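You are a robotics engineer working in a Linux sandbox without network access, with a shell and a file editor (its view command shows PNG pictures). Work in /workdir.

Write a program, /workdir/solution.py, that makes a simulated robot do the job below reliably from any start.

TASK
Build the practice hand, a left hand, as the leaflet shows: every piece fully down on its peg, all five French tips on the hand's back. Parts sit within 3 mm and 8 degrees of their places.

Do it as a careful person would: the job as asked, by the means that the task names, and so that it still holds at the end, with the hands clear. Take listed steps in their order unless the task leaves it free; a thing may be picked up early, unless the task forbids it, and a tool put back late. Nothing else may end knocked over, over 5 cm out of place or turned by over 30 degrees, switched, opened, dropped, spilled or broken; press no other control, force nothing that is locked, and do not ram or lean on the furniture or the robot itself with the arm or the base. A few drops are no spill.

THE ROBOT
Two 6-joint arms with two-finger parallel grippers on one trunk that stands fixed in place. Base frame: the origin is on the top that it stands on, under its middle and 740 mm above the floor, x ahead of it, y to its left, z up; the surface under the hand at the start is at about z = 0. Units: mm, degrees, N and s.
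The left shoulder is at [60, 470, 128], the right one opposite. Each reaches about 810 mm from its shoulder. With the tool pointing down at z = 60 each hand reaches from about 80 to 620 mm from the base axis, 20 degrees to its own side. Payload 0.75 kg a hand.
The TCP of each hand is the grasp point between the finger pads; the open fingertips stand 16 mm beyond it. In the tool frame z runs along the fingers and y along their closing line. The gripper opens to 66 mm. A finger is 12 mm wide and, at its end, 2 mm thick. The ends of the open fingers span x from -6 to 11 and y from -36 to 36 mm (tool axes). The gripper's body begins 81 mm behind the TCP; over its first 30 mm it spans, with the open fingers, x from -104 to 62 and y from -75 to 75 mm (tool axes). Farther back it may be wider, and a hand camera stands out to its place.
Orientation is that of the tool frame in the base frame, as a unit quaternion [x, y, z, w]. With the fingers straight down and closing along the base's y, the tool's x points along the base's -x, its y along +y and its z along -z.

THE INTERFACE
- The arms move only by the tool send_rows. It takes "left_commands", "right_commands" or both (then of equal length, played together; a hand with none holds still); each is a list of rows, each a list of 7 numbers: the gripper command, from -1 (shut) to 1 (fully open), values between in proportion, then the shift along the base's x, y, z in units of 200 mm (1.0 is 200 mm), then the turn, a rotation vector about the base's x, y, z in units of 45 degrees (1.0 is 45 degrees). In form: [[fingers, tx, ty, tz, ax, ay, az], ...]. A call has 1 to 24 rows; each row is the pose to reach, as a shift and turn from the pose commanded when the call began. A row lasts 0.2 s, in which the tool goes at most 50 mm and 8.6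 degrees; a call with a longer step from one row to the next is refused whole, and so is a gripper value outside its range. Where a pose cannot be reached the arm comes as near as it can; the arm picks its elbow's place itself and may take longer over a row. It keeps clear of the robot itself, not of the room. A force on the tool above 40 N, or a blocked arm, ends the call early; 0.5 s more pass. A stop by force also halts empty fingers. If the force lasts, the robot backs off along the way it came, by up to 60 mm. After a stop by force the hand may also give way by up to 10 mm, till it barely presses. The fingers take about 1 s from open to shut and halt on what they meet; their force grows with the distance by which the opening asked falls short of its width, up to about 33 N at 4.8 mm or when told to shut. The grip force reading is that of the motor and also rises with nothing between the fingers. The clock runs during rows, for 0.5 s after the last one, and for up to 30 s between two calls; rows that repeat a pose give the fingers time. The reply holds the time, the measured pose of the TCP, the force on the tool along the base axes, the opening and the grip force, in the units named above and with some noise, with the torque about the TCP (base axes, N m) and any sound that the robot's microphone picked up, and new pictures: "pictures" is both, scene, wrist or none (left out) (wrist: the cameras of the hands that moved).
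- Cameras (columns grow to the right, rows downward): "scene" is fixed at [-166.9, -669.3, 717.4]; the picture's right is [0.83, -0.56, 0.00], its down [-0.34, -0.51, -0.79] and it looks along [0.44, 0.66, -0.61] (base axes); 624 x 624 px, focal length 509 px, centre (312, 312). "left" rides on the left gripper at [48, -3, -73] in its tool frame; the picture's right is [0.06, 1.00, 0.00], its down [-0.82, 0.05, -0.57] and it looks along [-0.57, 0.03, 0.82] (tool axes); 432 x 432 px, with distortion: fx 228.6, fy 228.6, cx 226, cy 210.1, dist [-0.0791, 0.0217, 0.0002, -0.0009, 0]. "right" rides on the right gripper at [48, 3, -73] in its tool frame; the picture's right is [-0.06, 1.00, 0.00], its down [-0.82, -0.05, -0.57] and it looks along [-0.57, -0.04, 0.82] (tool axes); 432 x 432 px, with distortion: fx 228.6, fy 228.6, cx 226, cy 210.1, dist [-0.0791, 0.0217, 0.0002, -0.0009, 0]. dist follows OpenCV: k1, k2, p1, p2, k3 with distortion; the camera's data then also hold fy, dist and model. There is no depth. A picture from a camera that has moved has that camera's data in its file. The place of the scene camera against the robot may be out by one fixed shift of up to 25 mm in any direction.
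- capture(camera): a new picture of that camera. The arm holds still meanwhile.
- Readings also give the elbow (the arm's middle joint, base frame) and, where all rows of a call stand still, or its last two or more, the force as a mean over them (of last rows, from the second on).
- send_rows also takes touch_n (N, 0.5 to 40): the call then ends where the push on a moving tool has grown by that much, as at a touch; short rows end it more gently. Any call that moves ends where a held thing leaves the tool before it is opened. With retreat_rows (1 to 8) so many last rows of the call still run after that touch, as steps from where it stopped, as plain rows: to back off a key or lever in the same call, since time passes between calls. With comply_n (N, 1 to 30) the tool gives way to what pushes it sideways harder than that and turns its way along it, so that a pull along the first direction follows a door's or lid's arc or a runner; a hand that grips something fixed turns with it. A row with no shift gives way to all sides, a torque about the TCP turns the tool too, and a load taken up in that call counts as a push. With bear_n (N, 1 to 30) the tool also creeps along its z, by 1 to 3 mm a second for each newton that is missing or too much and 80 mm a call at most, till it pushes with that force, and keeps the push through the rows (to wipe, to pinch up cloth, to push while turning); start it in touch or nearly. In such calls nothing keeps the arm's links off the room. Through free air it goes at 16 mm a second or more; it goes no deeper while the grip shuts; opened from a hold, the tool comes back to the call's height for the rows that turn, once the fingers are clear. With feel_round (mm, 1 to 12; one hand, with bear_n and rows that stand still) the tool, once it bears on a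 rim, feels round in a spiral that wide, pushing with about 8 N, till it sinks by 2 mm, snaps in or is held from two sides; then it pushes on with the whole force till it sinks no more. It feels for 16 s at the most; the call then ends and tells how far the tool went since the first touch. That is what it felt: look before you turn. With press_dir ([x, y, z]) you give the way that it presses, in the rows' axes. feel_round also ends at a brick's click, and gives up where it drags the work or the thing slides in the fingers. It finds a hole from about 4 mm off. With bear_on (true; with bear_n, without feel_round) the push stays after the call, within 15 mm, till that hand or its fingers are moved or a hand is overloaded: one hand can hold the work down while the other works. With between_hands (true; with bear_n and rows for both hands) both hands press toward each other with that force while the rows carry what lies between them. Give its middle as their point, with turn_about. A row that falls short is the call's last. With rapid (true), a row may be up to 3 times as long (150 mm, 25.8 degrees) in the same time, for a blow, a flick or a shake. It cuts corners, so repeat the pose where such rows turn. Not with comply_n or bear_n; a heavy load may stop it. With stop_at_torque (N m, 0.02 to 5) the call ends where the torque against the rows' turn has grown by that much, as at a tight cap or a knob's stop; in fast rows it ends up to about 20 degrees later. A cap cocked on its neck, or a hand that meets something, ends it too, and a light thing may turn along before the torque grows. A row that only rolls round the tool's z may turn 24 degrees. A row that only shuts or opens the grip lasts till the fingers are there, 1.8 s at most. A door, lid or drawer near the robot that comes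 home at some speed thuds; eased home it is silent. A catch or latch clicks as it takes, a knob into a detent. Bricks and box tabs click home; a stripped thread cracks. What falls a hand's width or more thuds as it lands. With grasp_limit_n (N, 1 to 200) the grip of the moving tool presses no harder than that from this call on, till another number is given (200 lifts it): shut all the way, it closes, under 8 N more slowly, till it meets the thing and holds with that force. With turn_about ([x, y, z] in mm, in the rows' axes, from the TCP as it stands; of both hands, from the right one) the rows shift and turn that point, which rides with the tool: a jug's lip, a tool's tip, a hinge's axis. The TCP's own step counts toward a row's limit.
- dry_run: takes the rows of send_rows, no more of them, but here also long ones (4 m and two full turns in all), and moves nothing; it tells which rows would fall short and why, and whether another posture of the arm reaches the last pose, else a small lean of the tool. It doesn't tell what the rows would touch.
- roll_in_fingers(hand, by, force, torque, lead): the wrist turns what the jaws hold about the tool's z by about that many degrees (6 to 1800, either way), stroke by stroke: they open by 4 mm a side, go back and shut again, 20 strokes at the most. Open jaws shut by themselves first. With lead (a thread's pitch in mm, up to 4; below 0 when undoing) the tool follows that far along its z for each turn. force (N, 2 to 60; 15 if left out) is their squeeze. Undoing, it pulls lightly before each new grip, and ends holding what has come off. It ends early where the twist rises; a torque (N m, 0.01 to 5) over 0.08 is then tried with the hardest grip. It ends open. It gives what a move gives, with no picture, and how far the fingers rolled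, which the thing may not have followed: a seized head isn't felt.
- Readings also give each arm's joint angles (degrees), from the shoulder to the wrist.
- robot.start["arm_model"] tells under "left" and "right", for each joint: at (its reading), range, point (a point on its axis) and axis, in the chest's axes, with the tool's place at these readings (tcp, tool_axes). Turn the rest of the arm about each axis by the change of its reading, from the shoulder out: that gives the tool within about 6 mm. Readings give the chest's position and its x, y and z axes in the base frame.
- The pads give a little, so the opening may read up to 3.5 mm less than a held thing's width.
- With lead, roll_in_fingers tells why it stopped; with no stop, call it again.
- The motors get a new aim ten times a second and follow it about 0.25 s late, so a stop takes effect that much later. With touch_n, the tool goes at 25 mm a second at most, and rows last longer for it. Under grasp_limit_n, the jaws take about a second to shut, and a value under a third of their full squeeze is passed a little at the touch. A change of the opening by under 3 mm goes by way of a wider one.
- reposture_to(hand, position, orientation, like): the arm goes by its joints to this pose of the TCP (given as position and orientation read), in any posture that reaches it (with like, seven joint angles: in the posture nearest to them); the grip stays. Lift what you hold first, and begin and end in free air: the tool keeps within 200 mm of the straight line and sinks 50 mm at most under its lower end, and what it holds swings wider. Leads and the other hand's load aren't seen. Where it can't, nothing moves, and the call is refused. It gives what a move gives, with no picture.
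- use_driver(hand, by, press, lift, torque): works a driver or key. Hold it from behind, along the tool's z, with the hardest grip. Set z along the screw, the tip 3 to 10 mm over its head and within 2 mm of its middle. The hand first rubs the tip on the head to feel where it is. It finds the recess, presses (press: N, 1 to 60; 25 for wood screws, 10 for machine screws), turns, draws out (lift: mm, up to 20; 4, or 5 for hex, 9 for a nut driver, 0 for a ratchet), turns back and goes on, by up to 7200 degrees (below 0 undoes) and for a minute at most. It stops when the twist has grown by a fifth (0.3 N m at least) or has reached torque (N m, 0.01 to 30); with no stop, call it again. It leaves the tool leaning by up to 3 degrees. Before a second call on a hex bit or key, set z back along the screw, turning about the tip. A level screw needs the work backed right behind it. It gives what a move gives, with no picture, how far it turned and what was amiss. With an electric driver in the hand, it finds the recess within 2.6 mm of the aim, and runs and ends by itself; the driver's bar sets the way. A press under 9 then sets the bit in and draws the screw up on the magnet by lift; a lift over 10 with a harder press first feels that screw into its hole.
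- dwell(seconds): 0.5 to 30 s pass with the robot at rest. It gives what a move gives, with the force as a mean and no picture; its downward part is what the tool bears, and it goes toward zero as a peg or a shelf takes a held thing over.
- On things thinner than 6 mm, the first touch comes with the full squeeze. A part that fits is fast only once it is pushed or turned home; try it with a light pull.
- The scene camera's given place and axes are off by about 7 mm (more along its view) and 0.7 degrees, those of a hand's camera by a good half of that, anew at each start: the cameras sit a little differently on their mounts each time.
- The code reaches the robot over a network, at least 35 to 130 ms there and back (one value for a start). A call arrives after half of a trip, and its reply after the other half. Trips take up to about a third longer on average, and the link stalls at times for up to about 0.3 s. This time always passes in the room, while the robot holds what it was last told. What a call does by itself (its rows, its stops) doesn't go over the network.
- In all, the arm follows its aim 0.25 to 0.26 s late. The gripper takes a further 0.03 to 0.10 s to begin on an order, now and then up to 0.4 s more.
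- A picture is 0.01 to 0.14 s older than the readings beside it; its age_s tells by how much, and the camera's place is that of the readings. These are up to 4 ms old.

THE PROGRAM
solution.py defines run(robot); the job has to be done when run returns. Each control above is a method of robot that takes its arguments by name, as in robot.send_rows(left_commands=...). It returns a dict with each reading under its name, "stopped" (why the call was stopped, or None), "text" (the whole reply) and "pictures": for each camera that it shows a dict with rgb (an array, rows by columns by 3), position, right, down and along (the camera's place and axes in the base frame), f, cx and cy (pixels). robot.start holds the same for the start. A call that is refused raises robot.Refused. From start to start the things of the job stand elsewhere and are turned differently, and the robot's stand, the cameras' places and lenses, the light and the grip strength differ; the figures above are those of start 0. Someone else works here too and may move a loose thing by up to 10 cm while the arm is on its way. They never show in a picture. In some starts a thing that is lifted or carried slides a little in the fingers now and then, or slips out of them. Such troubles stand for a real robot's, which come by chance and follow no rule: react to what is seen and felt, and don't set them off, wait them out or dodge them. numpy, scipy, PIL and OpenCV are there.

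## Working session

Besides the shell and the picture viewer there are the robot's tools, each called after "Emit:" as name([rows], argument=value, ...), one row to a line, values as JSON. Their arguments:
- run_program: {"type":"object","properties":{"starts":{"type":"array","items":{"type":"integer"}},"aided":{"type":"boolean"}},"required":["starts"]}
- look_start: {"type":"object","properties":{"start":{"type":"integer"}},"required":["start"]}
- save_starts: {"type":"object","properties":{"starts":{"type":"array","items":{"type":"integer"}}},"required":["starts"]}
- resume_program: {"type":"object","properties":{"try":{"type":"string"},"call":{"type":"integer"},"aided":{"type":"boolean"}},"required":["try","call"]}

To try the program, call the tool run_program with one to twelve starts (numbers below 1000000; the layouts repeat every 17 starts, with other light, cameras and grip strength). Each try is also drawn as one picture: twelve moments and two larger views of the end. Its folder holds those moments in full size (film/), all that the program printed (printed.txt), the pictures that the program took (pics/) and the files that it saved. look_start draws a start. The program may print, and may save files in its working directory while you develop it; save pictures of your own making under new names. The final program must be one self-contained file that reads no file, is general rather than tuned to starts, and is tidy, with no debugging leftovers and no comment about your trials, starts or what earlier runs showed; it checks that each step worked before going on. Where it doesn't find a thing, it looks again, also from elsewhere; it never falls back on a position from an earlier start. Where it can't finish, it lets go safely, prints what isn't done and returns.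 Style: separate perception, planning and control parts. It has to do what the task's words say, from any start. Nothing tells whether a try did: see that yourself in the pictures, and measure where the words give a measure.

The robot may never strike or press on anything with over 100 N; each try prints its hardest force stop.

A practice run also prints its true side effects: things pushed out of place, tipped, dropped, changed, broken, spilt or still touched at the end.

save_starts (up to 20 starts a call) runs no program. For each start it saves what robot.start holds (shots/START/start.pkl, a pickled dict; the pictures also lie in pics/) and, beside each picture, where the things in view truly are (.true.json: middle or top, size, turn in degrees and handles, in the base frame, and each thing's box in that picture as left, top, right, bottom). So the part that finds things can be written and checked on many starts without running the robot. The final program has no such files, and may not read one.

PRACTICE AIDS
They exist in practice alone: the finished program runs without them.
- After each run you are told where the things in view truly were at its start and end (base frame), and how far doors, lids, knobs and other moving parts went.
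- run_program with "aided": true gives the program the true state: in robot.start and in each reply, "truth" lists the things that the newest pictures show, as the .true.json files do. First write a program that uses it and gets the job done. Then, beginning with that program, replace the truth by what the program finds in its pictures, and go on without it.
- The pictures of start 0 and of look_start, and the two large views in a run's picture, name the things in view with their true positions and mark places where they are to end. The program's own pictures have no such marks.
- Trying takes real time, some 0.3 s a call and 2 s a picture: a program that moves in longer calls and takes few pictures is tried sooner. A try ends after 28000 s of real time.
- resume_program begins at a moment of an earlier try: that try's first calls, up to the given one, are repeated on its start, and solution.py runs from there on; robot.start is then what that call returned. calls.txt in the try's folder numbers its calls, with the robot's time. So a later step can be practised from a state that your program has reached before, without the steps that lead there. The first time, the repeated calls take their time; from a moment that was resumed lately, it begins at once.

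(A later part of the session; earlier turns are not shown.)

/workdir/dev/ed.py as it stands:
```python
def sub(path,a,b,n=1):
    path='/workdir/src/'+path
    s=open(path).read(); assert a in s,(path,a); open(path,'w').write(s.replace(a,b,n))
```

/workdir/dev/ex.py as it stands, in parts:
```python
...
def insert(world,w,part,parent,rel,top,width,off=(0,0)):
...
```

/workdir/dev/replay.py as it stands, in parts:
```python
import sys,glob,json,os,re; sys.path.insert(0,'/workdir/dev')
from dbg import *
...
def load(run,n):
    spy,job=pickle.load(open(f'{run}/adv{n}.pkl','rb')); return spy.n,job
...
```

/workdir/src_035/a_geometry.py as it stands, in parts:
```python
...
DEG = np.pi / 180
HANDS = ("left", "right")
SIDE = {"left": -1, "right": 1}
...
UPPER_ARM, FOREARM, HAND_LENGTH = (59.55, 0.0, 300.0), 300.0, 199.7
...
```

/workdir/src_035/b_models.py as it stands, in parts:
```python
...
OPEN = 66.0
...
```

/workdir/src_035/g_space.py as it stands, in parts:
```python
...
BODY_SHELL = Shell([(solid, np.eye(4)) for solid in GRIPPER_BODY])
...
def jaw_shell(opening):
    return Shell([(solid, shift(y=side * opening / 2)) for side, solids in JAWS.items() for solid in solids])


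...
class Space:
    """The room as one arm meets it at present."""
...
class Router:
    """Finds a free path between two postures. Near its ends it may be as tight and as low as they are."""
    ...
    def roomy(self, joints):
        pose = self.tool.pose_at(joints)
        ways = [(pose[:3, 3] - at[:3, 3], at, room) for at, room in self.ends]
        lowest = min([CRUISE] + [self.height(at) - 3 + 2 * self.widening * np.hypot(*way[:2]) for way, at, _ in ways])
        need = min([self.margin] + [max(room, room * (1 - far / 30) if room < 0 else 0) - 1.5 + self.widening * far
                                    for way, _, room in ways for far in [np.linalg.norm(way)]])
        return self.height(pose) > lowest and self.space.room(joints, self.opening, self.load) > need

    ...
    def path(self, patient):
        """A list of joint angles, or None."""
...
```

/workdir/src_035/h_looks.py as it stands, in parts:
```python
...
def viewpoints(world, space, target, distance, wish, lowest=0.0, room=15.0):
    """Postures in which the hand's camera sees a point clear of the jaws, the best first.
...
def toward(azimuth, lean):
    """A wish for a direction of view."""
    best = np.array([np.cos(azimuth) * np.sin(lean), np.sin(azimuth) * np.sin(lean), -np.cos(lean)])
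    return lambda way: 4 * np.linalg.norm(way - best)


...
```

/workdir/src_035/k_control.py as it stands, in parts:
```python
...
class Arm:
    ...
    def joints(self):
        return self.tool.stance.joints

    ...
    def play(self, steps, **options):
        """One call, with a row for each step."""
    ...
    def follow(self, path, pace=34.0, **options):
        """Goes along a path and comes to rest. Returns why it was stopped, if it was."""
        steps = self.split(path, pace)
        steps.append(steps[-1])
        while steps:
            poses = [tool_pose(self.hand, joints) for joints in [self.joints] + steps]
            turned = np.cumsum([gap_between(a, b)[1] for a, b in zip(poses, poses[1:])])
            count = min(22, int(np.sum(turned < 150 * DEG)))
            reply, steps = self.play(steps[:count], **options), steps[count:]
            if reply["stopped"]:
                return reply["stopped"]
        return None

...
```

View /tmp/p.jpg

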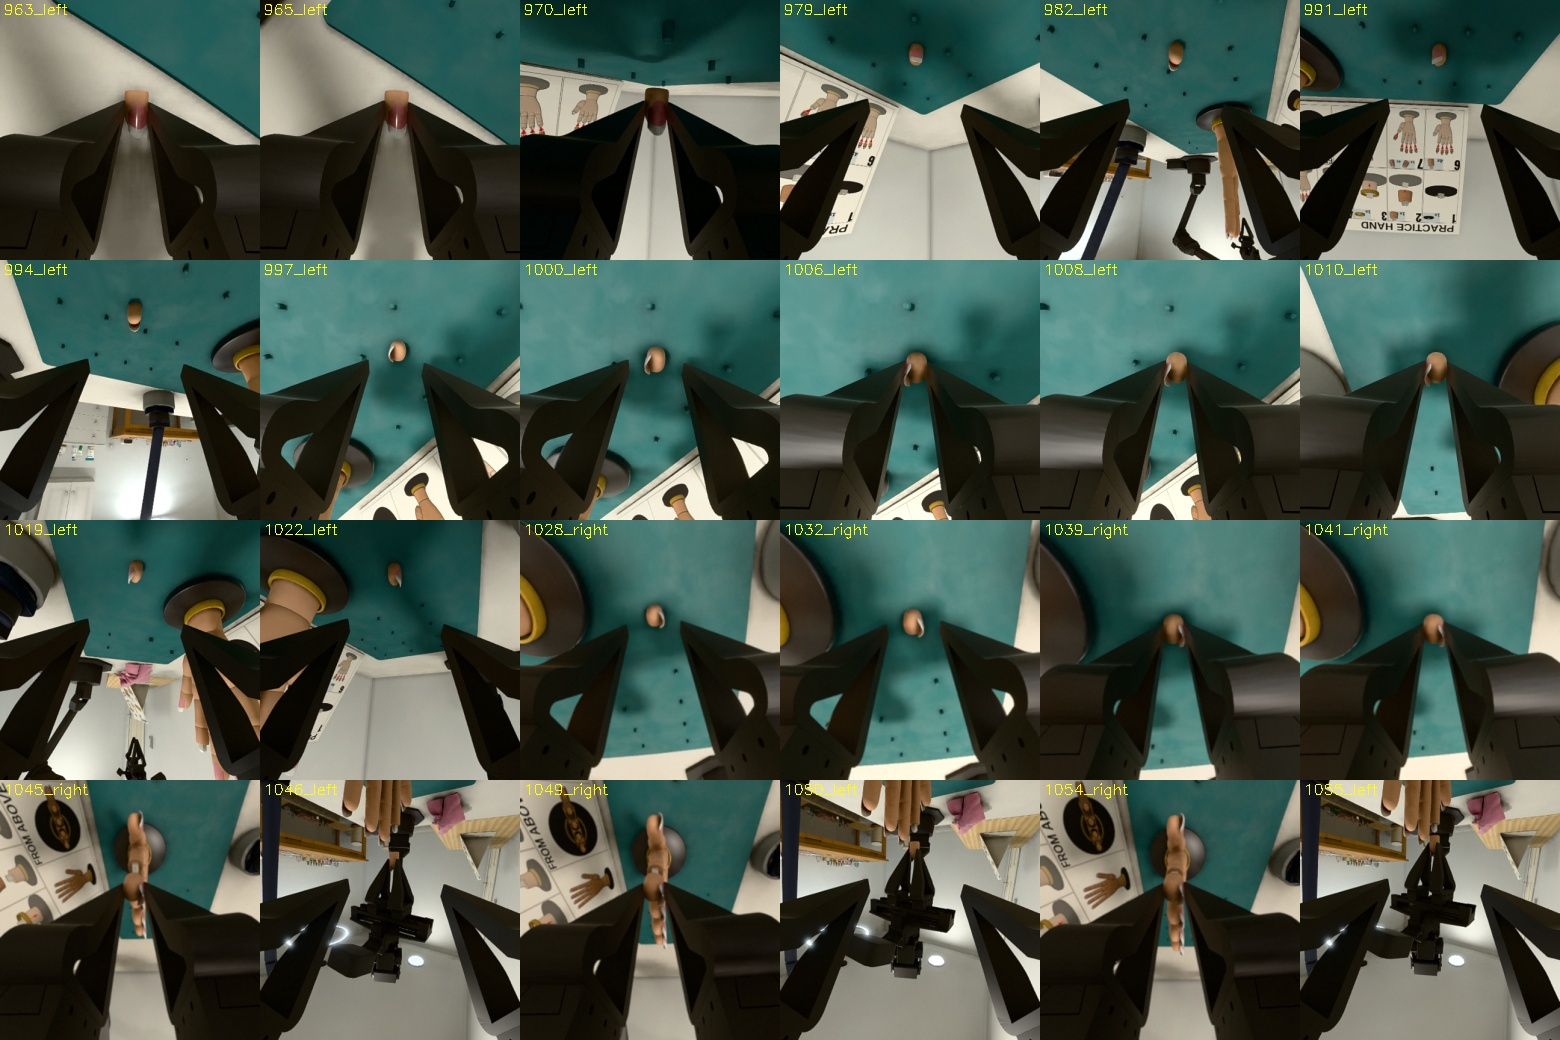

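```bash
cd /workdir && cp solution.py final_035.py && cat > solution.py <<'E'
def run(robot):
    print(robot.start["text"][:1500])
E
```

```text
(no output)
```

Emit:
resume_program(try="035_start228", call=922, aided=true)

```text
start 228: the program ran to its end; ended at 1669 s after 0 calls; force stops 0; side effects: none; picture: runs/036_start228/film.png
truly, at the start (base frame, mm): wrist piece middle [300.0, -135.0, 37.0], turned -133.0 degrees; gold cuff middle [181.0, -314.0, 12.0], turned 169.0 degrees; palm piece middle [329.0, -276.0, 56.0], turned -15.0 degrees; long finger joint middle [163.0, 19.0, 30.0], turned 77.0 degrees; short finger joint middle [277.0, 143.0, 22.0], turned -57.0 degrees; fingertip middle [136.0, 186.0, 22.0], turned -72.0 degrees; long finger joint middle [250.0, 238.0, 30.0], turned -35.0 degrees; short finger joint middle [142.0, 349.0, 8.0], turned 8.0 degrees; fingertip middle [102.0, 248.0, 22.0], turned -109.0 degrees; long finger joint middle [461.0, 329.0, 24.0], turned 89.0 degrees; short finger joint middle [261.0, 394.0, 16.0], turned 124.0 degrees; fingertip middle [87.0, -47.0, 22.0], turned -9.0 degrees; long finger joint middle [230.0, -187.0, 30.0], turned -162.0 degrees; fingertip middle [20.0, 201.0, 7.0], turned 124.0 degrees; thumb joint middle [186.0, 117.0, 26.0], turned 157.0 degrees; thumb tip middle [173.0, -161.0, 24.0], turned 49.0 degrees
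truly, at the end (base frame, mm): wrist piece middle [275.0, -10.0, 55.0], turned -90.0 degrees; gold cuff middle [275.0, -8.0, 30.0], turned -90.0 degrees; palm piece middle [275.0, -20.0, 118.0], turned -90.0 degrees; long finger joint middle [275.0, -46.0, 174.0], turned 90.0 degrees; short finger joint middle [275.0, 35.0, 193.0], turned -90.0 degrees; fingertip middle [275.0, 39.0, 213.0], turned -89.0 degrees; long finger joint middle [275.0, 4.0, 175.0], turned -90.0 degrees; short finger joint middle [275.0, -49.0, 203.0], turned 90.0 degrees; fingertip middle [275.0, -22.0, 228.0], turned -95.0 degrees; long finger joint middle [275.0, 29.0, 165.0], turned -90.0 degrees; short finger joint middle [275.0, -22.0, 208.0], turned -94.0 degrees; fingertip middle [275.0, 6.0, 224.0], turned -94.0 degrees; long finger joint middle [275.0, -21.0, 179.0], turned -91.0 degrees; short finger joint middle [275.0, 5.0, 204.0], turned -93.0 degrees; fingertip middle [256.0, 190.0, 22.0], turned -59.0 degrees; thumb joint middle [275.0, -73.0, 130.0], turned 90.0 degrees
clock: 1669.3
left_position: [270.5, 420.6, 292.4]
left_orientation: [-0.002, 1.0, 0.003, -0.001]
left_wrist_force: [0.5, -0.9, -2.9]
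left_wrist_torque: [-0.06, -0.06, -0.1]
left_gripper_width: 66.0
left_gripper_force: 0.0
left_joint angles: [13.5, -25.6, 0.0, 102.5, -0.3, 103.2, 13.6]
left_elbow: [-13.9, 488.0, 424.2]
right_position: [149.9, -331.5, 481.1]
right_orientation: [0.354, 0.802, 0.475, 0.08]
right_wrist_force: [-0.5, 0.0, -6.4]
right_wrist_torque: [-0.09, 0.14, -0.08]
right_gripper_width: 38.7
right_gripper_force: 0.1
right_joint angles: [41.3, -51.8, 0.0, 92.4, 13.0, 83.0, 94.3]
right_elbow: [-89.0, -601.0, 360.0]
right hand out of reach, approached as far as the arm can: row 19 (row 19: the arm can't take that pose from this posture; short by 12.0 mm and 2.0 degrees)
right joints allow a turn about the tool's z of: [80.0, -290.0]
chest position: [0.0, 0.1, 128.1]
chest axes: [[1.0, 0.0, 0.0], [0.0, 1.0, 0.0], [0.0, 0.0, 1.0]]
```

```bash
cd /workdir && cp final_035.py solution.py; cat src/g_space.py; sed -n 60,146p src/a_geometry.py
```

```text
# ================================================================================= planning: space

JOINT_RANGE = np.array([(-170, 170), (-100, 66), (20, 173), (-170, 170), (14, 122), (-170, 170)]) * DEG
WALLS = np.array([375.0, 595.0])
CRUISE = 65.0
DICE = np.random.default_rng(0)
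LEVERS = np.array([500, 450, 400, 170, 200, 110])
GRIPPER_BODY = [Solid(box((-35, 29), (-77, 77), (-116, -80))), Solid(box((0, 63), (-25, 25), (-125, -79))),
                Solid(np.vstack([box((-106, 0), (-28, 28), (-135, -88)), box((-60, 0), (-28, 28), (-80,))])),
                Solid(box((-45, 45), (-42, 42), (-235, -110)))]


def facing(yaw, tilt):
    """Fingers down, then swung by the tilt toward the yaw's direction; the camera is on the low side."""
    return turn(2, yaw) @ turn(1, np.pi - tilt)


def in_range(joints, limits=JOINT_RANGE):
    return np.all((limits[:, 0] < joints) & (joints < limits[:, 1]), -1)


def rod(start, end, radius):
    """Balls (x, y, z, radius) along a line."""
    count = int(np.linalg.norm(np.subtract(end, start)) / (0.5 * radius)) + 2
    return np.c_[np.linspace(start, end, count), np.full(count, radius)]


class Shell:
    """Convex solids at poses, joined for quick distances."""

    def __init__(self, placed):
        planes = [solid.planes @ inverse(pose) for solid, pose in placed]
        self.planes, self.starts = np.float32(np.vstack(planes)), np.cumsum([0] + [len(group) for group in planes[:-1]])
        self.points = np.vstack([carry(pose, solid.points) for solid, pose in placed])
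        self.middle = (self.points.min(0) + self.points.max(0)) / 2
        self.radius = np.linalg.norm(self.points - self.middle, axis=1).max()

    def distance(self, pose, balls, cap=60.0):
        local = (balls[:, :3] - pose[:3, 3]) @ pose[:3, :3]
        near = np.linalg.norm(local - self.middle, axis=1) - balls[:, 3] < self.radius + cap
        if not near.any():
            return cap
        heights = self.planes[:, :3] @ np.float32(local[near].T) + self.planes[:, 3:]
        return min(float((np.maximum.reduceat(heights, self.starts).min(0) - balls[near, 3]).min()), cap)


BODY_SHELL = Shell([(solid, np.eye(4)) for solid in GRIPPER_BODY])
BODY_CLOUD = skin_points(GRIPPER_BODY, 25)


@functools.lru_cache(64)
def jaw_shell(opening):
    return Shell([(solid, shift(y=side * opening / 2)) for side, solids in JAWS.items() for solid in solids])


def arm_balls(hand, joints):
    frames = joint_frames(hand, joints)
    shoulder, elbow, wrist = (frames[n][:3, 3] for n in (1, 2, 4))
    crook = carry(frames[1], (0, 0, UPPER_ARM[2]))
    return np.vstack([rod(shoulder, crook, 38), rod(crook, elbow, 50), rod(elbow, wrist, 42)])


def fixture_balls(board, leaflet):
    """The mast, the arms' feet, the board's studs and the leaflet, which leans behind the board."""
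    ring = oval(1, 1, 0, power=2, count=16)
    balls = [np.c_[ring * 30 + (0, 0, z), np.full(16, 14)] for z in (8, 24, 40)]
    balls += [rod((0, 0, 50), (-5, 0, 100), 36), rod((-5, 0, 100), (-170, 0, 470), 28)]
    for hand in HANDS:
        foot = SHOULDER[hand] * (1, 1, 0)
        balls += [np.c_[oval(a, a, z, power=2, count=32) + foot, np.full(32, 15)]
                  for a, z in ((97, 5), (57, 25), (57, 46), (57, 67))]
        balls += [rod(foot + (0, 0, 100), foot + (0, 0, 125), 62), rod(foot + (-70, 0, 20), foot + (-170, 0, 20), 65)]
    sheet = carry(leaflet @ SHEET, box((7,), np.linspace(-203, 203, 28), np.linspace(0, 298, 21)))
    balls += [rod(*carry(leaflet @ SHEET, box((4,), (y,), (0, 300))), 9) for y in (-209, 209)]
    studs = np.array(STUDS)
    return np.vstack(balls + [np.c_[sheet, np.full(len(sheet), 12)], np.c_[carry(board, studs[:, :3]), studs[:, 3]]])


class Space:
    """The room as one arm meets it at present."""
    BODY_MARGIN, ARM_MARGIN = 3.0, 8.0

    def __init__(self, world, hand, without=(), parked=False, coming=()):
        """Parked: the other arm will have gone out of the way. Coming: seats that count as filled."""
        self.hand, self.tool, self.board = hand, world.tools[hand], world.board.pose
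        self.setbacks, present = world.setbacks[hand], self.tool.stance.joints
        self.limits = np.c_[np.minimum(JOINT_RANGE[:, 0], present - DEG), np.maximum(JOINT_RANGE[:, 1], present + DEG)]
        leaflets = [self.board @ shift(175, y) for y in (-90, 90)] if world.leaflet is None else [world.leaflet]
        balls = [fixture_balls(self.board, leaflet) for leaflet in leaflets] + [world.clutter]
        things = [thing for thing in world.things
                  if thing.kind != "board" and thing not in without and thing.parent is not self.tool]
        for thing in [*things, *coming]:
            cloud = CLOUDS[thing.kind]
            balls.append(np.c_[carry(thing.pose, cloud), np.full(len(cloud), 0.5)])
        for other in world.tools.values():
            if other is not self.tool and not parked:
                grip = carry(other.pose, np.vstack([BODY_CLOUD, jaw_shell(round(other.stance.opening)).points]))
                balls.append(np.c_[grip, np.full(len(grip), 25)])
                balls.append(arm_balls(other.hand, other.stance.joints) + (0, 0, 0, 15))
        self.balls = np.vstack(balls)
        far = np.linalg.norm(self.balls[:, :2] - SHOULDER[hand][:2], axis=1) > 260
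        self.tall = thinned(self.balls[far & (self.balls[:, 2] > 50)], 18)

    def floor(self, points):
        return floor_under(self.board, points, 4)

    def walls(self, points):
        return (WALLS - carry(inverse(self.board), points)[:, :2]).min(1)

    def shell_room(self, shell, pose):
        points = carry(pose, shell.points)
        heights = points[:, 2] - self.floor(points)
        return min(shell.distance(pose, self.balls), heights.min(), self.walls(points).min())

    def room(self, joints, opening, load=None):
        """How far the arm, its gripper and the shell that it holds stay from everything."""
        if not in_range(joints, self.limits):
            return -100.0
        pose, arm = self.tool.pose_at(joints), arm_balls(self.hand, joints)
        gaps = [self.shell_room(jaw_shell(round(opening)), pose), self.shell_room(BODY_SHELL, pose) - self.BODY_MARGIN,
                (cdist(arm[:, :3], self.tall[:, :3]) - arm[:, 3:] - self.tall[:, 3]).min() - self.ARM_MARGIN,
                (self.walls(arm[:, :3]) - arm[:, 3]).min()]
        return min(gaps + ([self.shell_room(load, pose)] if load else []))

    def sweep(self, start, end, step=14.0):
        """Joint angles along the straight line in joint space."""
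        count = int(np.ceil(abs(end - start) @ LEVERS / step * 0.6)) + 1
        return np.linspace(start, end, count + 1)[1:]

    def paced(self, start, path, opening, load):
        """Cuts a path into steps, which are the shorter the tighter the way is."""
        steps = []
        for a, b in zip([start] + path, path):
            fine = np.vstack([a, self.sweep(a, b, 7)])
            rooms = np.array([self.room(joints, opening, load) for joints in fine])
            tips = np.array([self.tool.pose_at(joints)[:3, 3] for joints in fine])
            lengths = np.maximum(np.linalg.norm(np.diff(tips, axis=0), axis=1), 110 * abs(np.diff(fine, axis=0)).max(1))
            rows = np.r_[0, np.cumsum(lengths / np.clip(1.2 * np.minimum(rooms[1:], rooms[:-1]), 7, 34) + 1e-9)]
            shares = np.interp(np.linspace(0, rows[-1], int(rows[-1]) + 2)[1:], rows, np.linspace(0, 1, len(fine)))
            steps += [a + share * (b - a) for share in shares] + [b] * int(rooms[-1] < 30)
        return steps


class Router:
    """Finds a free path between two postures. Near its ends it may be as tight and as low as they are."""

    def __init__(self, space, start, end, opening, load):
        self.space, self.tool, self.opening, self.load = space, space.tool, opening, load
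        self.start, self.end, self.known, self.margin, self.widening = tuple(start), tuple(end), {}, 0.0, 0.0
        self.ends = [(self.tool.pose_at(joints), space.room(joints, opening, load)) for joints in (start, end)]
        self.underside = np.vstack([shell.points for shell in (jaw_shell(round(opening)), BODY_SHELL, load) if shell])

    def height(self, pose):
        return (self.underside @ pose[2, :3]).min() + pose[2, 3]

    def free(self, a, b):
        if (a, b) not in self.known:
            path = self.space.sweep(np.array(a), np.array(b))
            self.known[a, b] = all(map(self.roomy, itertools.chain(path[::-8], path)))
        return self.known[a, b]

    def roomy(self, joints):
        pose = self.tool.pose_at(joints)
        ways = [(pose[:3, 3] - at[:3, 3], at, room) for at, room in self.ends]
        lowest = min([CRUISE] + [self.height(at) - 3 + 2 * self.widening * np.hypot(*way[:2]) for way, at, _ in ways])
        need = min([self.margin] + [max(room, room * (1 - far / 30) if room < 0 else 0) - 1.5 + self.widening * far
                                    for way, _, room in ways for far in [np.linalg.norm(way)]])
        return self.height(pose) > lowest and self.space.room(joints, self.opening, self.load) > need

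    def plain_ways(self):
        """Straight, over the middle, or up from either end."""
        yield []
        for rise in (40, 90, 160):
            yield [self.tool.readings_for(shift(z=rise) @ self.tool.pose_at(np.add(self.start, self.end) / 2))]
        exits = (*itertools.product((30, 70, 130), (0, 40)), (10, 80), (80, 80))
        outs, ins = ([self.tool.readings_for(shift(z=rise) @ pose @ shift(z=-back)) for rise, back in exits]
                     for pose, _ in self.ends)
        yield from ([via] for via in outs + ins)
        yield from ([a, b] for a, b in itertools.product(outs, ins))

    def grown_way(self, tries):
        """Grows a tree of free steps from each end till the two see each other."""
        trees = [{self.start: [self.start]}, {self.end: [self.end]}]
        for n in range(tries):
            own, other = trees[n % 2], trees[1 - n % 2]
            base = list(own)[int(len(own) * DICE.random() ** 0.5)]
            node = tuple(base + (DICE.normal(size=6) - (0, 0.5, 0, 0, 0, 0)) * DICE.uniform(8, 70) / LEVERS)
            if self.free(base, node):
                own[node] = own[base] + [node]
                nearest = min(other, key=lambda joints: np.linalg.norm(np.subtract(joints, node) * LEVERS))
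                if self.free(node, nearest):
                    return self.shortened((own[node] + other[nearest][::-1])[::-1 if n % 2 else 1])
        return None

    def shortened(self, stops):
        if len(stops) == 1:
            return []
        far = next((n for n in range(len(stops) - 1, 1, -1) if self.free(stops[0], stops[n])), 1)
        return [np.array(stops[far])] + self.shortened(stops[far:])

    def path(self, patient):
        """A list of joint angles, or None."""
        if self.ends[1][1] < -5:
            return None
        for tries in (0, 700)[:1 + patient]:
            for self.margin, self.widening in ((22, 0.15), (14, 0.07), (10, 0.03)):
                self.known = {}
                for vias in filter(lambda vias: all(map(in_range, vias)), () if tries else self.plain_ways()):
                    stops = [self.start, *map(tuple, vias), self.end]
                    if all(map(self.free, stops, stops[1:])):
                        return [np.array(stop) for stop in stops[1:]]
                path = self.grown_way(tries)
                if path:
                    return path
        return None


    """The pose of a small shift and rotation vector."""
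    return make_pose(cv2.Rodrigues(np.array(twist[3:], float))[0], twist[:3])


def twist_of(pose):
    return np.r_[pose[:3, 3], Rotation.from_matrix(pose[:3, :3]).as_rotvec()]


def adjoint(pose):
    """Takes a twist in the pose's own axes to the outer frame."""
    rotation, (x, y, z) = pose[:3, :3], pose[:3, 3]
    matrix = np.zeros((6, 6))
    matrix[:3, :3] = matrix[3:, 3:] = rotation
    matrix[:3, 3:] = np.array([[0, -z, y], [z, 0, -x], [-y, x, 0]]) @ rotation
    return matrix


def gap_between(a, b):
    """Distance and angle between two poses."""
    twist = twist_of(inverse(a) @ b)
    return np.linalg.norm(twist[:3]), np.linalg.norm(twist[3:])


def blend(a, b, share):
    twist = twist_of(inverse(a) @ b)
    return a @ nudge(twist * share)


def unit(vector):
    return np.asarray(vector, float) / max(np.linalg.norm(vector), 1e-9)


def wrap(angle, period=2 * np.pi):
    return (angle + period / 2) % period - period / 2


def yaw_of(pose):
    return np.arctan2(pose[1, 0], pose[0, 0])


def lean_of(pose):
    return np.arccos(np.clip(pose[2, 2], -1, 1))


SHOULDER = {hand: np.array([60.0, -470.0 * SIDE[hand], 128.0]) for hand in HANDS}
UPPER_ARM, FOREARM, HAND_LENGTH = (59.55, 0.0, 300.0), 300.0, 199.7
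JOINT_AXES = (2, 1, 1, 2, 1, 2)


def joint_frames(hand, joints):
    """The frame behind each joint, and that of the tool."""
    links = (SHOULDER[hand], (0, 0, 0), UPPER_ARM, (0, 0, FOREARM), (0, 0, 0), (0, 0, 0))
    pose, frames = np.eye(4), []
    for link, axis, angle in zip(links, JOINT_AXES, joints):
        pose = pose @ shift(*link) @ turn(axis, angle * (SIDE[hand] if axis == 2 else 1))
        frames.append(pose)
    return frames + [pose @ shift(z=HAND_LENGTH)]


def tool_pose(hand, joints):
    return joint_frames(hand, joints)[-1]


def joint_twists(hand, frames):
    """Column by column, the twist (base frame) that each joint gives."""
    columns = []
    for frame, axis in zip(frames, JOINT_AXES):
        direction = frame[:3, axis] * (SIDE[hand] if axis == 2 else 1)
        x, y, z = frame[:3, 3]
        a, b, c = direction
        columns.append((y * c - z * b, z * a - x * c, x * b - y * a, a, b, c))
    return np.array(columns).T


def joints_for(hand, poses):
    """Joint angles (elbow up, wrist bent down) that give one or many tool poses; nan out of reach."""
    x, y, z = np.moveaxis(poses[..., :3, 3] - poses[..., :3, 2] * HAND_LENGTH - SHOULDER[hand], -1, 0)
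    upper, crook = np.hypot(UPPER_ARM[0], UPPER_ARM[2]), np.arctan2(UPPER_ARM[0], UPPER_ARM[2])
    cosine = (x * x + y * y + z * z - upper ** 2 - FOREARM ** 2) / (2 * upper * FOREARM)
    bend, swing = np.arccos(np.where(abs(cosine) > 1, np.nan, cosine)), np.arctan2(y, x)
    raised = np.arctan2(np.hypot(x, y), z) - np.arctan2(FOREARM * np.sin(bend), upper + FOREARM * np.cos(bend))
    cs, ss, cp, sp = np.cos(swing), np.sin(swing), np.cos(raised + bend), np.sin(raised + bend)
    rest = np.einsum("ij...,...jk->ik...", [[cs * cp, ss * cp, -sp], [-ss, cs, 0 * cs], [cs * sp, ss * sp, cp]],
                     poses[..., :3, :3])
    side = SIDE[hand]
    return np.stack([side * swing, raised - crook, bend + crook, side * np.arctan2(rest[1, 2], rest[0, 2]),
                     np.arccos(np.clip(rest[2, 2], -1, 1)), side * np.arctan2(rest[2, 1], -rest[2, 0])], -1)
```

```bash
cd /workdir && cat src/h_looks.py; grep -n -A8 "def cramp" src/i_grasps.py; grep -n "cramp" src/*.py; cat src/n_scout.py
```

```text
def strain(joints):
    """A cost that prefers easy postures."""
    _, _, elbow, roll, wrist, spin = np.moveaxis(joints, -1, 0)
    beyond = [35 * DEG - wrist, wrist - 112 * DEG, 45 * DEG - elbow, elbow - 162 * DEG, abs(spin) - 155 * DEG]
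    return abs(roll) + 0.2 * abs(spin) + 3 * np.maximum(0, beyond).sum(0)


def cramp(hand, poses):
    """A cost for tool poses so near the arm's own foot that the robot may keep the arm back."""
    body = poses[..., :3, :] @ (-20, 0, -75, 1) - SHOULDER[hand] * (1, 1, 0)
    body[..., 2] = np.maximum(0, body[..., 2] - 60)
    return np.maximum(0, 205 - np.linalg.norm(body, axis=-1)) / 20


def viewpoints(world, space, target, distance, wish, lowest=0.0, room=15.0):
    """Postures in which the hand's camera sees a point clear of the jaws, the best first.

    wish gives a cost for the direction of view.
    """
    camera, sight, found = world.cameras[space.hand].local[:3, 3], unit((-0.14, 0, 1)), []
    for yaw, tilt in itertools.product(np.arange(0, 360, 20) * DEG, np.array([-20, -8, 5, 18, 30, 42, 54, 66]) * DEG):
        pose = facing(yaw, tilt)
        way = pose[:3, :3] @ sight
        pose[:3, 3] = target - distance * way - pose[:3, :3] @ camera
        joints = space.tool.readings_for(pose)
        if in_range(joints) and abs(joints[3]) < 100 * DEG and pose[2, 3] > lowest:
            effort = 0.25 * np.linalg.norm(joints - space.tool.stance.joints)
            found.append((wish(way) + 0.4 * strain(joints) + effort, joints))
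    return (joints for _, joints in sorted(found, key=lambda entry: entry[0]) if space.room(joints, OPEN) > room)


def toward(azimuth, lean):
    """A wish for a direction of view."""
    best = np.array([np.cos(azimuth) * np.sin(lean), np.sin(azimuth) * np.sin(lean), -np.cos(lean)])
    return lambda way: 4 * np.linalg.norm(way - best)


def sameness(way, known):
    """1 for a direction of view that is among the known ones, 0 for one that is square to them all."""
    return 1 - min([1.0] + [np.linalg.norm(np.cross(way, other)) for other in known])


def unhidden(world, target, without, lean, hand=None, step=(0, 0, 0)):
    """A wish for a free view of a point at about this lean, past a hand's gripper once that has made a step."""
    placed = [(HULLS[thing.kind], thing.pose) for thing in world.things
              if thing.kind != "board" and thing not in without]
    placed += [(solid, np.eye(4)) for solid in MAST] + [(LEAFLET, world.leaflet)]
    if hand:
        pose, opening = shift(*step) @ world.tools[hand].pose, world.tools[hand].stance.opening
        placed += [(solid, pose) for solid in GRIPPER_BODY]
        placed += [(solid, pose @ shift(y=side * opening / 2)) for side in JAWS for solid in JAWS[side]]
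    shell, depths = Shell(placed), np.arange(12, 160, 6.0)[:, None]

    def wish(way):
        gap = shell.distance(np.eye(4), np.c_[target - depths * way, 0 * depths], 12)
        return 2.5 * abs(np.arccos(-way[2]) - lean) + 0.25 * (12 - gap)
    return wish


src/h_looks.py:8:def cramp(hand, poses):
src/i_grasps.py:118:            costs = strain(joints).max(0) + cramp(space.hand, self.pose @ poses) + unsteady + failed
src/k_control.py:185:            raise Trouble("the arm is too cramped for fine work")
SURVEY = (((100, 270), 90, 8), ((-150, 270), 150, 14), ((-150, 90), 130, 24), ((-130, -20), 60, 30), ((0, 110), 90, 5),
          ((60, -10), 90, 30), ((170, 120), 20, 28), ((180, 300), 20, 26), ((40, 400), -30, 14), ((-70, 400), 60, 6),
          ((-20, 200), 80, 30))


class Scout:
    """Moves the cameras about to find the pieces."""

    def __init__(self, robot, world, workers):
        self.robot, self.world, self.workers, self.sweeps = robot, world, workers, 0

    def alone(self, hand):
        """The worker of one hand, once the other has gone out of its way."""
        own, other = self.workers[hand], self.workers[OTHER[hand]]
        if not other.travel(other.home):
            own.travel(own.home)
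            other.park()
        return own

    def sweep(self, veer=0.0):
        """Takes pictures of the whole table with both hands."""
        for hand, ((x, y), azimuth, lean) in itertools.product(HANDS, SURVEY):
            place = carry(self.world.board.pose, (x, -SIDE[hand] * y, 10))
            with contextlib.suppress(Trouble):
                if self.alone(hand).face(place, 300, toward(veer + SIDE[hand] * azimuth * DEG, lean * DEG), 165):
                    self.workers[hand].arm.look()

    def survey(self):
        """Finds the board, fits the cameras to it and finds everything else."""
        world = self.world
        find_board(world, world.view("scene", self.robot.start["pictures"]["scene"]))
        world.forget_views()
        for worker in sorted(self.workers.values(), key=lambda worker: -abs(worker.tool.pose[1, 3])):
            with contextlib.suppress(Trouble):
                worker.travel(worker.home)
        world.view("scene", self.robot.capture(camera="scene")["pictures"]["scene"])
        self.sweep()
        for name, camera in world.cameras.items():
            images = [view.picture.image for view in world.views if view.camera is camera]
            world.balance[name][:] = white_balance(images) if images else world.balance[name]
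        world.check(world.views, COARSE)
        self.list_things()

    def list_things(self):
        world = self.world
        world.leaflet = find_leaflet(world, [Sight(world, view) for view in world.views])
        sights = [Sight(world, view) for view in world.views]
        world.clutter = cloth_balls(world, sights)
        add_new(world, sights)
        world.forget_views()

    def look_round(self, place, distance, count, without=()):
        """Views of a place from different sides."""
        world, ways, clear = self.world, [], unhidden(self.world, place, without, 38 * DEG)
        unknown = 50 if any(thing.kind == "palm" for thing in world.things) else 110
        tallest = max([unknown] + [carry(piece.pose, CORNERS[piece.kind])[:, 2].max() for piece in world.loose()])

        def wish(way):
            return clear(way) + 5 * sameness(way, ways)
        for hand in sorted(HANDS, key=lambda hand: np.linalg.norm((SHOULDER[hand] - place)[:2])):
            while len(ways) < count:
                worker = self.alone(hand)
                if not worker.face(place, distance + tallest - 50, wish, tallest + 25):
                    break
                ways.append(unit(place - worker.arm.look().pose[:3, 3]))
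        return world.views

    def take_stock(self, place, reach):
        """Brings the list of loose pieces near a place in line with the views. Returns those that are new."""
        world, views = self.world, self.world.views
        world.check(views, MEDIUM)
        sights = [Sight(world, view) for view in views]
        drop_missing(world, sights)
        added = add_new(world, sights, views, place, reach) if views else []
        world.check(views, FINE)
        keep(views)  #dbg
        world.forget_views()
        return added

    def inspect(self, piece):
        """Looks closely at a loose piece. Returns what is found in its place, if anything."""
        world, place = self.world, piece.middle
        views = self.look_round(place, 180, 2, [piece])
        piece.loosen(spread(2, 1, 1, 3))
        world.check(views, MEDIUM)
        log(f"    as known {agreement(views, piece):.2f}", level=2)  #dbg
        if piece.kind not in BIG or agreement(views, piece) < 0.6:
            world.remove(piece)
        best = None
        for found in [thing for thing in (*self.take_stock(place, 125), piece) if thing in world.things]:
            if agreement(views, found) < 0.25:
                world.remove(found)
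            elif not best and np.linalg.norm(found.middle - place) < 25:
                best, found.inspected, found.under_way, found.failures = found, True, piece.under_way, piece.failures
        return best

    def search(self, place):
        """Looks for a piece that went astray near a place."""
        place = np.r_[place[:2], 10]
        self.look_round(place, 300, 3)
        return self.take_stock(place, 220)

    def look_at_hand(self, stand):
        """Views of the practice hand from the robot's side and from both ends."""
        for hand in HANDS:
            worker = self.alone(hand)
            for azimuth, lean in ((15, 60), (65, 50)):
                wish = toward(SIDE[hand] * azimuth * DEG, lean * DEG)
                if worker.face(carry(stand.pose, (0, 0, 150)), 260, wish, 100, 25):
                    worker.arm.look()
        views = self.world.views
        self.world.forget_views()
        return views

    def search_everywhere(self):
        """Looks over the whole table again, from other sides. Returns places that call for a closer look."""
        self.sweeps += 1
        self.sweep(self.sweeps * 70 * DEG)
        self.world.check(self.world.views, MEDIUM)
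        sights = [Sight(self.world, view) for view in self.world.views]
        drop_missing(self.world, sights)
        add_new(self.world, sights)
        self.world.forget_views()
        return [patch.mean(0) for patch in patches(self.world, sights, [SKIN, GOLD], 60)[:3]]
```

```bash
cd /workdir && python - <<'E'
import sys; sys.path.insert(0,'/workdir/dev')
from ed import sub
sub('k_control.py','''            reply, steps = self.play(steps[:count], **options), steps[count:]
            if reply["stopped"]:
                return reply["stopped"]
''','''            played, steps = steps[:count], steps[count:]
            stopped = self.play(played, **options)["stopped"]
            if stopped or self.fell_short and abs(self.joints - played[-1]).max() > 4 * DEG:
                return stopped
''')
sub('k_control.py','''"""Goes along a path and comes to rest. Returns why it was stopped, if it was."""''','''"""Goes along a path, as far as it can keep to it, and comes to rest. Returns why it was stopped, if it was."""''')
sub('g_space.py','''def rod(start, end, radius):''','''def wrist_reach(joints):
    """How far the wrist stands out from the shoulder's upright axis, near which the arm cannot follow a path."""
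    return UPPER_ARM[0] * np.cos(joints[1]) + UPPER_ARM[2] * np.sin(joints[1]) + FOREARM * np.sin(joints[1] + joints[2])


def rod(start, end, radius):''')
sub('g_space.py','''for shell in (jaw_shell(round(opening)), BODY_SHELL, load) if shell])
''','''for shell in (jaw_shell(round(opening)), BODY_SHELL, load) if shell])
        self.least_reach = min(40, wrist_reach(start) - 10, wrist_reach(end) - 10)
''')
sub('g_space.py','''    def roomy(self, joints):
''','''    def roomy(self, joints):
        if wrist_reach(joints) < self.least_reach:
            return False
''')
E
bash dev/mk.sh; cat dev/replay.py | head -50; ls runs/031_start216 | grep -v jpg | head -30
```

```text
import sys,glob,json,os,re; sys.path.insert(0,'/workdir/dev')
from dbg import *
lib.log=lambda *a,**k: None
lib.keep=lambda v: None
def shots_after(run,n,count):
    fs=sorted((int(os.path.basename(f).split('_')[0]),f) for f in glob.glob(run+'/pics/*.json'))
    out=[]
    for k,f in [e for e in fs if e[0]>n][:count]:
        s=json.load(open(f)); s['rgb']=cv2.imread(f[:-4]+'png')[...,::-1].copy(); out.append((f[:-5].split('_')[-1],s))
    return out
def mount(run,hand):
    j=json.load(open(f'{run}/pics/000_{hand}.json')); return j
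def show_world(world,hand,shot,opening=OPEN):
    tool=shot_pose(shot)@inverse(world.cameras[hand].anchor)
    world.note(hand,joints_for(hand,tool),opening); return world.view(hand,shot)
def advances(run):
    L=open(run+'/full.txt').read().split('\n'); idx=[i for i,l in enumerate(L) if ' STATE ' in l]+[len(L)]
    for a,b in zip(idx,idx[1:]): yield int(L[a].split()[2]),[l for l in L[a+1:b] if ' INCH ' not in l]
def load(run,n):
    spy,job=pickle.load(open(f'{run}/adv{n}.pkl','rb')); return spy.n,job
import functools
@functools.lru_cache(None)
def metas(run): return sorted((int(os.path.basename(f).split('_')[0]),f[:-5].split('_')[-1],json.load(open(f))['position']) for f in glob.glob(run+'/pics/*.json'))
def last_picture(run,job,c):
    w=job.world; hits=[]
    for h in HANDS:
        p=(tool_pose(h,w.tools[h].stance.joints)@w.cameras[h].anchor)[:3,3]
        hits+=[k for k,hh,q in metas(run) if hh==h and np.linalg.norm(p-q)<2.6 and c<k<1.15*c+25]
    return max(hits) if hits else None
def resurvey(run):
    """world with the survey's views, things removed"""
    c,job=load(run,1); w=job.world; found=[(p.kind,p.middle,stands(p.pose)) for p in w.loose()]
    for p in w.loose(): w.remove(p)
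    fs=[e for e in sorted((int(os.path.basename(f).split('_')[0]),f) for f in glob.glob(run+'/pics/*.json') if 'true' not in f) if e[0]>0]
    k0=[k for k,f in fs if 'scene' in f][0]; last=last_picture(run,job,c-8) or c
    for k,f in fs:
        if k0<=k<=last:
            s=json.load(open(f)); s['rgb']=cv2.imread(f[:-4]+'png')[...,::-1].copy(); name=f[:-5].split('_')[-1]
            if name=='scene': w.view(name,s)
            else: show_world(w,name,s)
    return job,w,found
adv1.pkl
adv10.pkl
adv11.pkl
adv12.pkl
adv13.pkl
adv14.pkl
adv15.pkl
adv16.pkl
adv17.pkl
adv18.pkl
adv19.pkl
adv2.pkl
adv3.pkl
adv4.pkl
adv5.pkl
adv6.pkl
adv7.pkl
adv8.pkl
adv9.pkl
calls.txt
end.pkl
film
film.png
full.txt
pics
printed.txt
solution.py
str885.pkl
str918.pkl
str951.pkl
```

```bash
cd /workdir && cat > dev/t90.py <<'E'
import sys,time; sys.path.insert(0,'/workdir/dev')
from replay import *
rng=np.random.default_rng(1); stats=[]
real=lib.wrist_reach
t0=time.time()
for run in sorted(glob.glob('/workdir/runs/031_start*'))[:6]:
  for n in (3,10,18):
    try: c,job=load(run,n)
    except Exception as e: continue
    w=job.world
    for hand in HANDS:
        space=lib.Space(w,hand,parked=True); qs=[job.workers[hand].home]
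        for k in range(5):
            tgt=np.r_[rng.uniform(30,420),-SIDE[hand]*rng.uniform(-200,380),15]
            q=next(lib.viewpoints(w,space,tgt,rng.uniform(120,200),lib.toward(rng.uniform(0,6.3),rng.uniform(0,.9))),None)
            if q is not None: qs.append(q)
        for a,b in zip(qs,qs[1:]):
            res=[]
            for on in (0,1):
                r=lib.Router(space,a,b,OPEN,None)
                if not on: r.least_reach=-1e9
                p=r.path(True)
                low=min(real(q) for x,y in zip([a]+p,p) for q in np.linspace(x,y,30)) if p else np.nan
                res+=[p is not None,low]
            stats.append(res+[min(real(a),real(b))])
    if time.time()-t0>400: break
s=np.array(stats,float); print(len(s),'found',s[:,0].sum(),s[:,2].sum(),'low<20',(s[:,1]<20).sum(),(s[:,3]<20).sum(),'ends<20',(s[:,4]<20).sum(),'ends<40',(s[:,4]<40).sum())
print(np.sort(s[:,4])[:15].round(), np.sort(s[:,1])[:15].round(), np.sort(s[:,3])[:15].round())
E
timeout 560 python dev/t90.py
```

```text
156 found 156.0 156.0 low<20 0 0 ends<20 0 ends<40 0
[126. 126. 129. 129. 157. 157. 172. 172. 185. 185. 194. 194. 195. 195. 197.] [108. 108. 126. 126. 155. 157. 172. 172. 185. 185. 185. 194. 194. 195. 195.] [108. 108. 126. 126. 155. 157. 172. 172. 185. 185. 185. 194. 194. 195. 195.]
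```

```bash
cd /workdir && python dev/final.py /workdir/solution.py && diff final_035.py solution.py
```

```text
unused ['run']
undefined []
2721 lines; 0 over 120
1218a1219,1223
> def wrist_reach(joints):
>     """How far the wrist stands out from the shoulder's upright axis, near which the arm cannot follow a path."""
>     return UPPER_ARM[0] * np.cos(joints[1]) + UPPER_ARM[2] * np.sin(joints[1]) + FOREARM * np.sin(joints[1] + joints[2])
> 
> 
1348a1354
>         self.least_reach = min(40, wrist_reach(start) - 10, wrist_reach(end) - 10)
1359a1366,1367
>         if wrist_reach(joints) < self.least_reach:
>             return False
1869c1877
<         """Goes along a path and comes to rest. Returns why it was stopped, if it was."""
---
>         """Goes along a path, as far as it can keep to it, and comes to rest. Returns why it was stopped, if it was."""
1876,1878c1884,1887
<             reply, steps = self.play(steps[:count], **options), steps[count:]
<             if reply["stopped"]:
<                 return reply["stopped"]
---
>             played, steps = steps[:count], steps[count:]
>             stopped = self.play(played, **options)["stopped"]
>             if stopped or self.fell_short and abs(self.joints - played[-1]).max() > 4 * DEG:
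>                 return stopped
```

```bash
cd /workdir && sed -n 1,40p solution.py; grep -n "#" solution.py | cut -c1-130; grep -n "print(" solution.py; grep -n -E "log\(|keep\(|bug\(|\.last\b" solution.py | head
```

```text
"""Builds the practice hand: wrist, cuff, palm, finger joints and tips, each pushed down on its peg.

Parts of this file: geometry, models, perception, planning, control, the job.
Lengths are in mm and angles in radians, unless a name says otherwise. A pose is a 4 x 4 matrix.
"""
import contextlib
import copy
import functools
import itertools

import cv2
import numpy as np
from scipy.spatial import ConvexHull
from scipy.spatial.distance import cdist
from scipy.spatial.transform import Rotation

# ======================================================================================== geometry

DEG = np.pi / 180
HANDS = ("left", "right")
SIDE = {"left": -1, "right": 1}
OTHER = {"left": "right", "right": "left"}


def shift(x=0.0, y=0.0, z=0.0):
    pose = np.eye(4)
    pose[:3, 3] = x, y, z
    return pose


def turn(axis, angle):
    pose = np.eye(4)
    i, j = (axis + 1) % 3, (axis + 2) % 3
    pose[i, i] = pose[j, j] = np.cos(angle)
    pose[j, i] = np.sin(angle)
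    pose[i, j] = -pose[j, i]
    return pose


def make_pose(rotation, position):
17:# ======================================================================================== geometry
144:# ========================================================================================== models
145:# Every thing is a list of convex solids. A piece's origin is the middle of its socket's mouth,
146:# z runs up the hand, x toward the thumb, and the back of the hand faces -y.
320:# ============================================================================ perception: pictures
503:# ============================================================================== perception: belief
504:# One Gaussian covers the errors of the arms' readings, the cameras' mounts and the poses of all things.
833:# ============================================================================= perception: finding
1198:# ================================================================================= planning: space
1482:# ================================================================================ planning: grasps
1789:# ========================================================================================= control
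2004:# =============================================================================== control: handling
2449:# ========================================================================================= the job
2564:            print(f"{seat.name if seat else piece.kind}: {trouble}")
2697:                print(f"{seat.name}: {trouble}")
2709:            print("Not done: " + ("; ".join(faults) or "the whole hand"))
2711:            print("The practice hand is built.")
2719:        print(f"Giving up: {trouble}")
343:    casts, cast = np.log(colours[:, [0, 2]] / colours[:, 1:2]), np.array([0.02, -0.05])
934:        scores += (np.log((light.mean(2) + 20) / (dark.mean(2) + 20)) * seen * also).sum(1)
```

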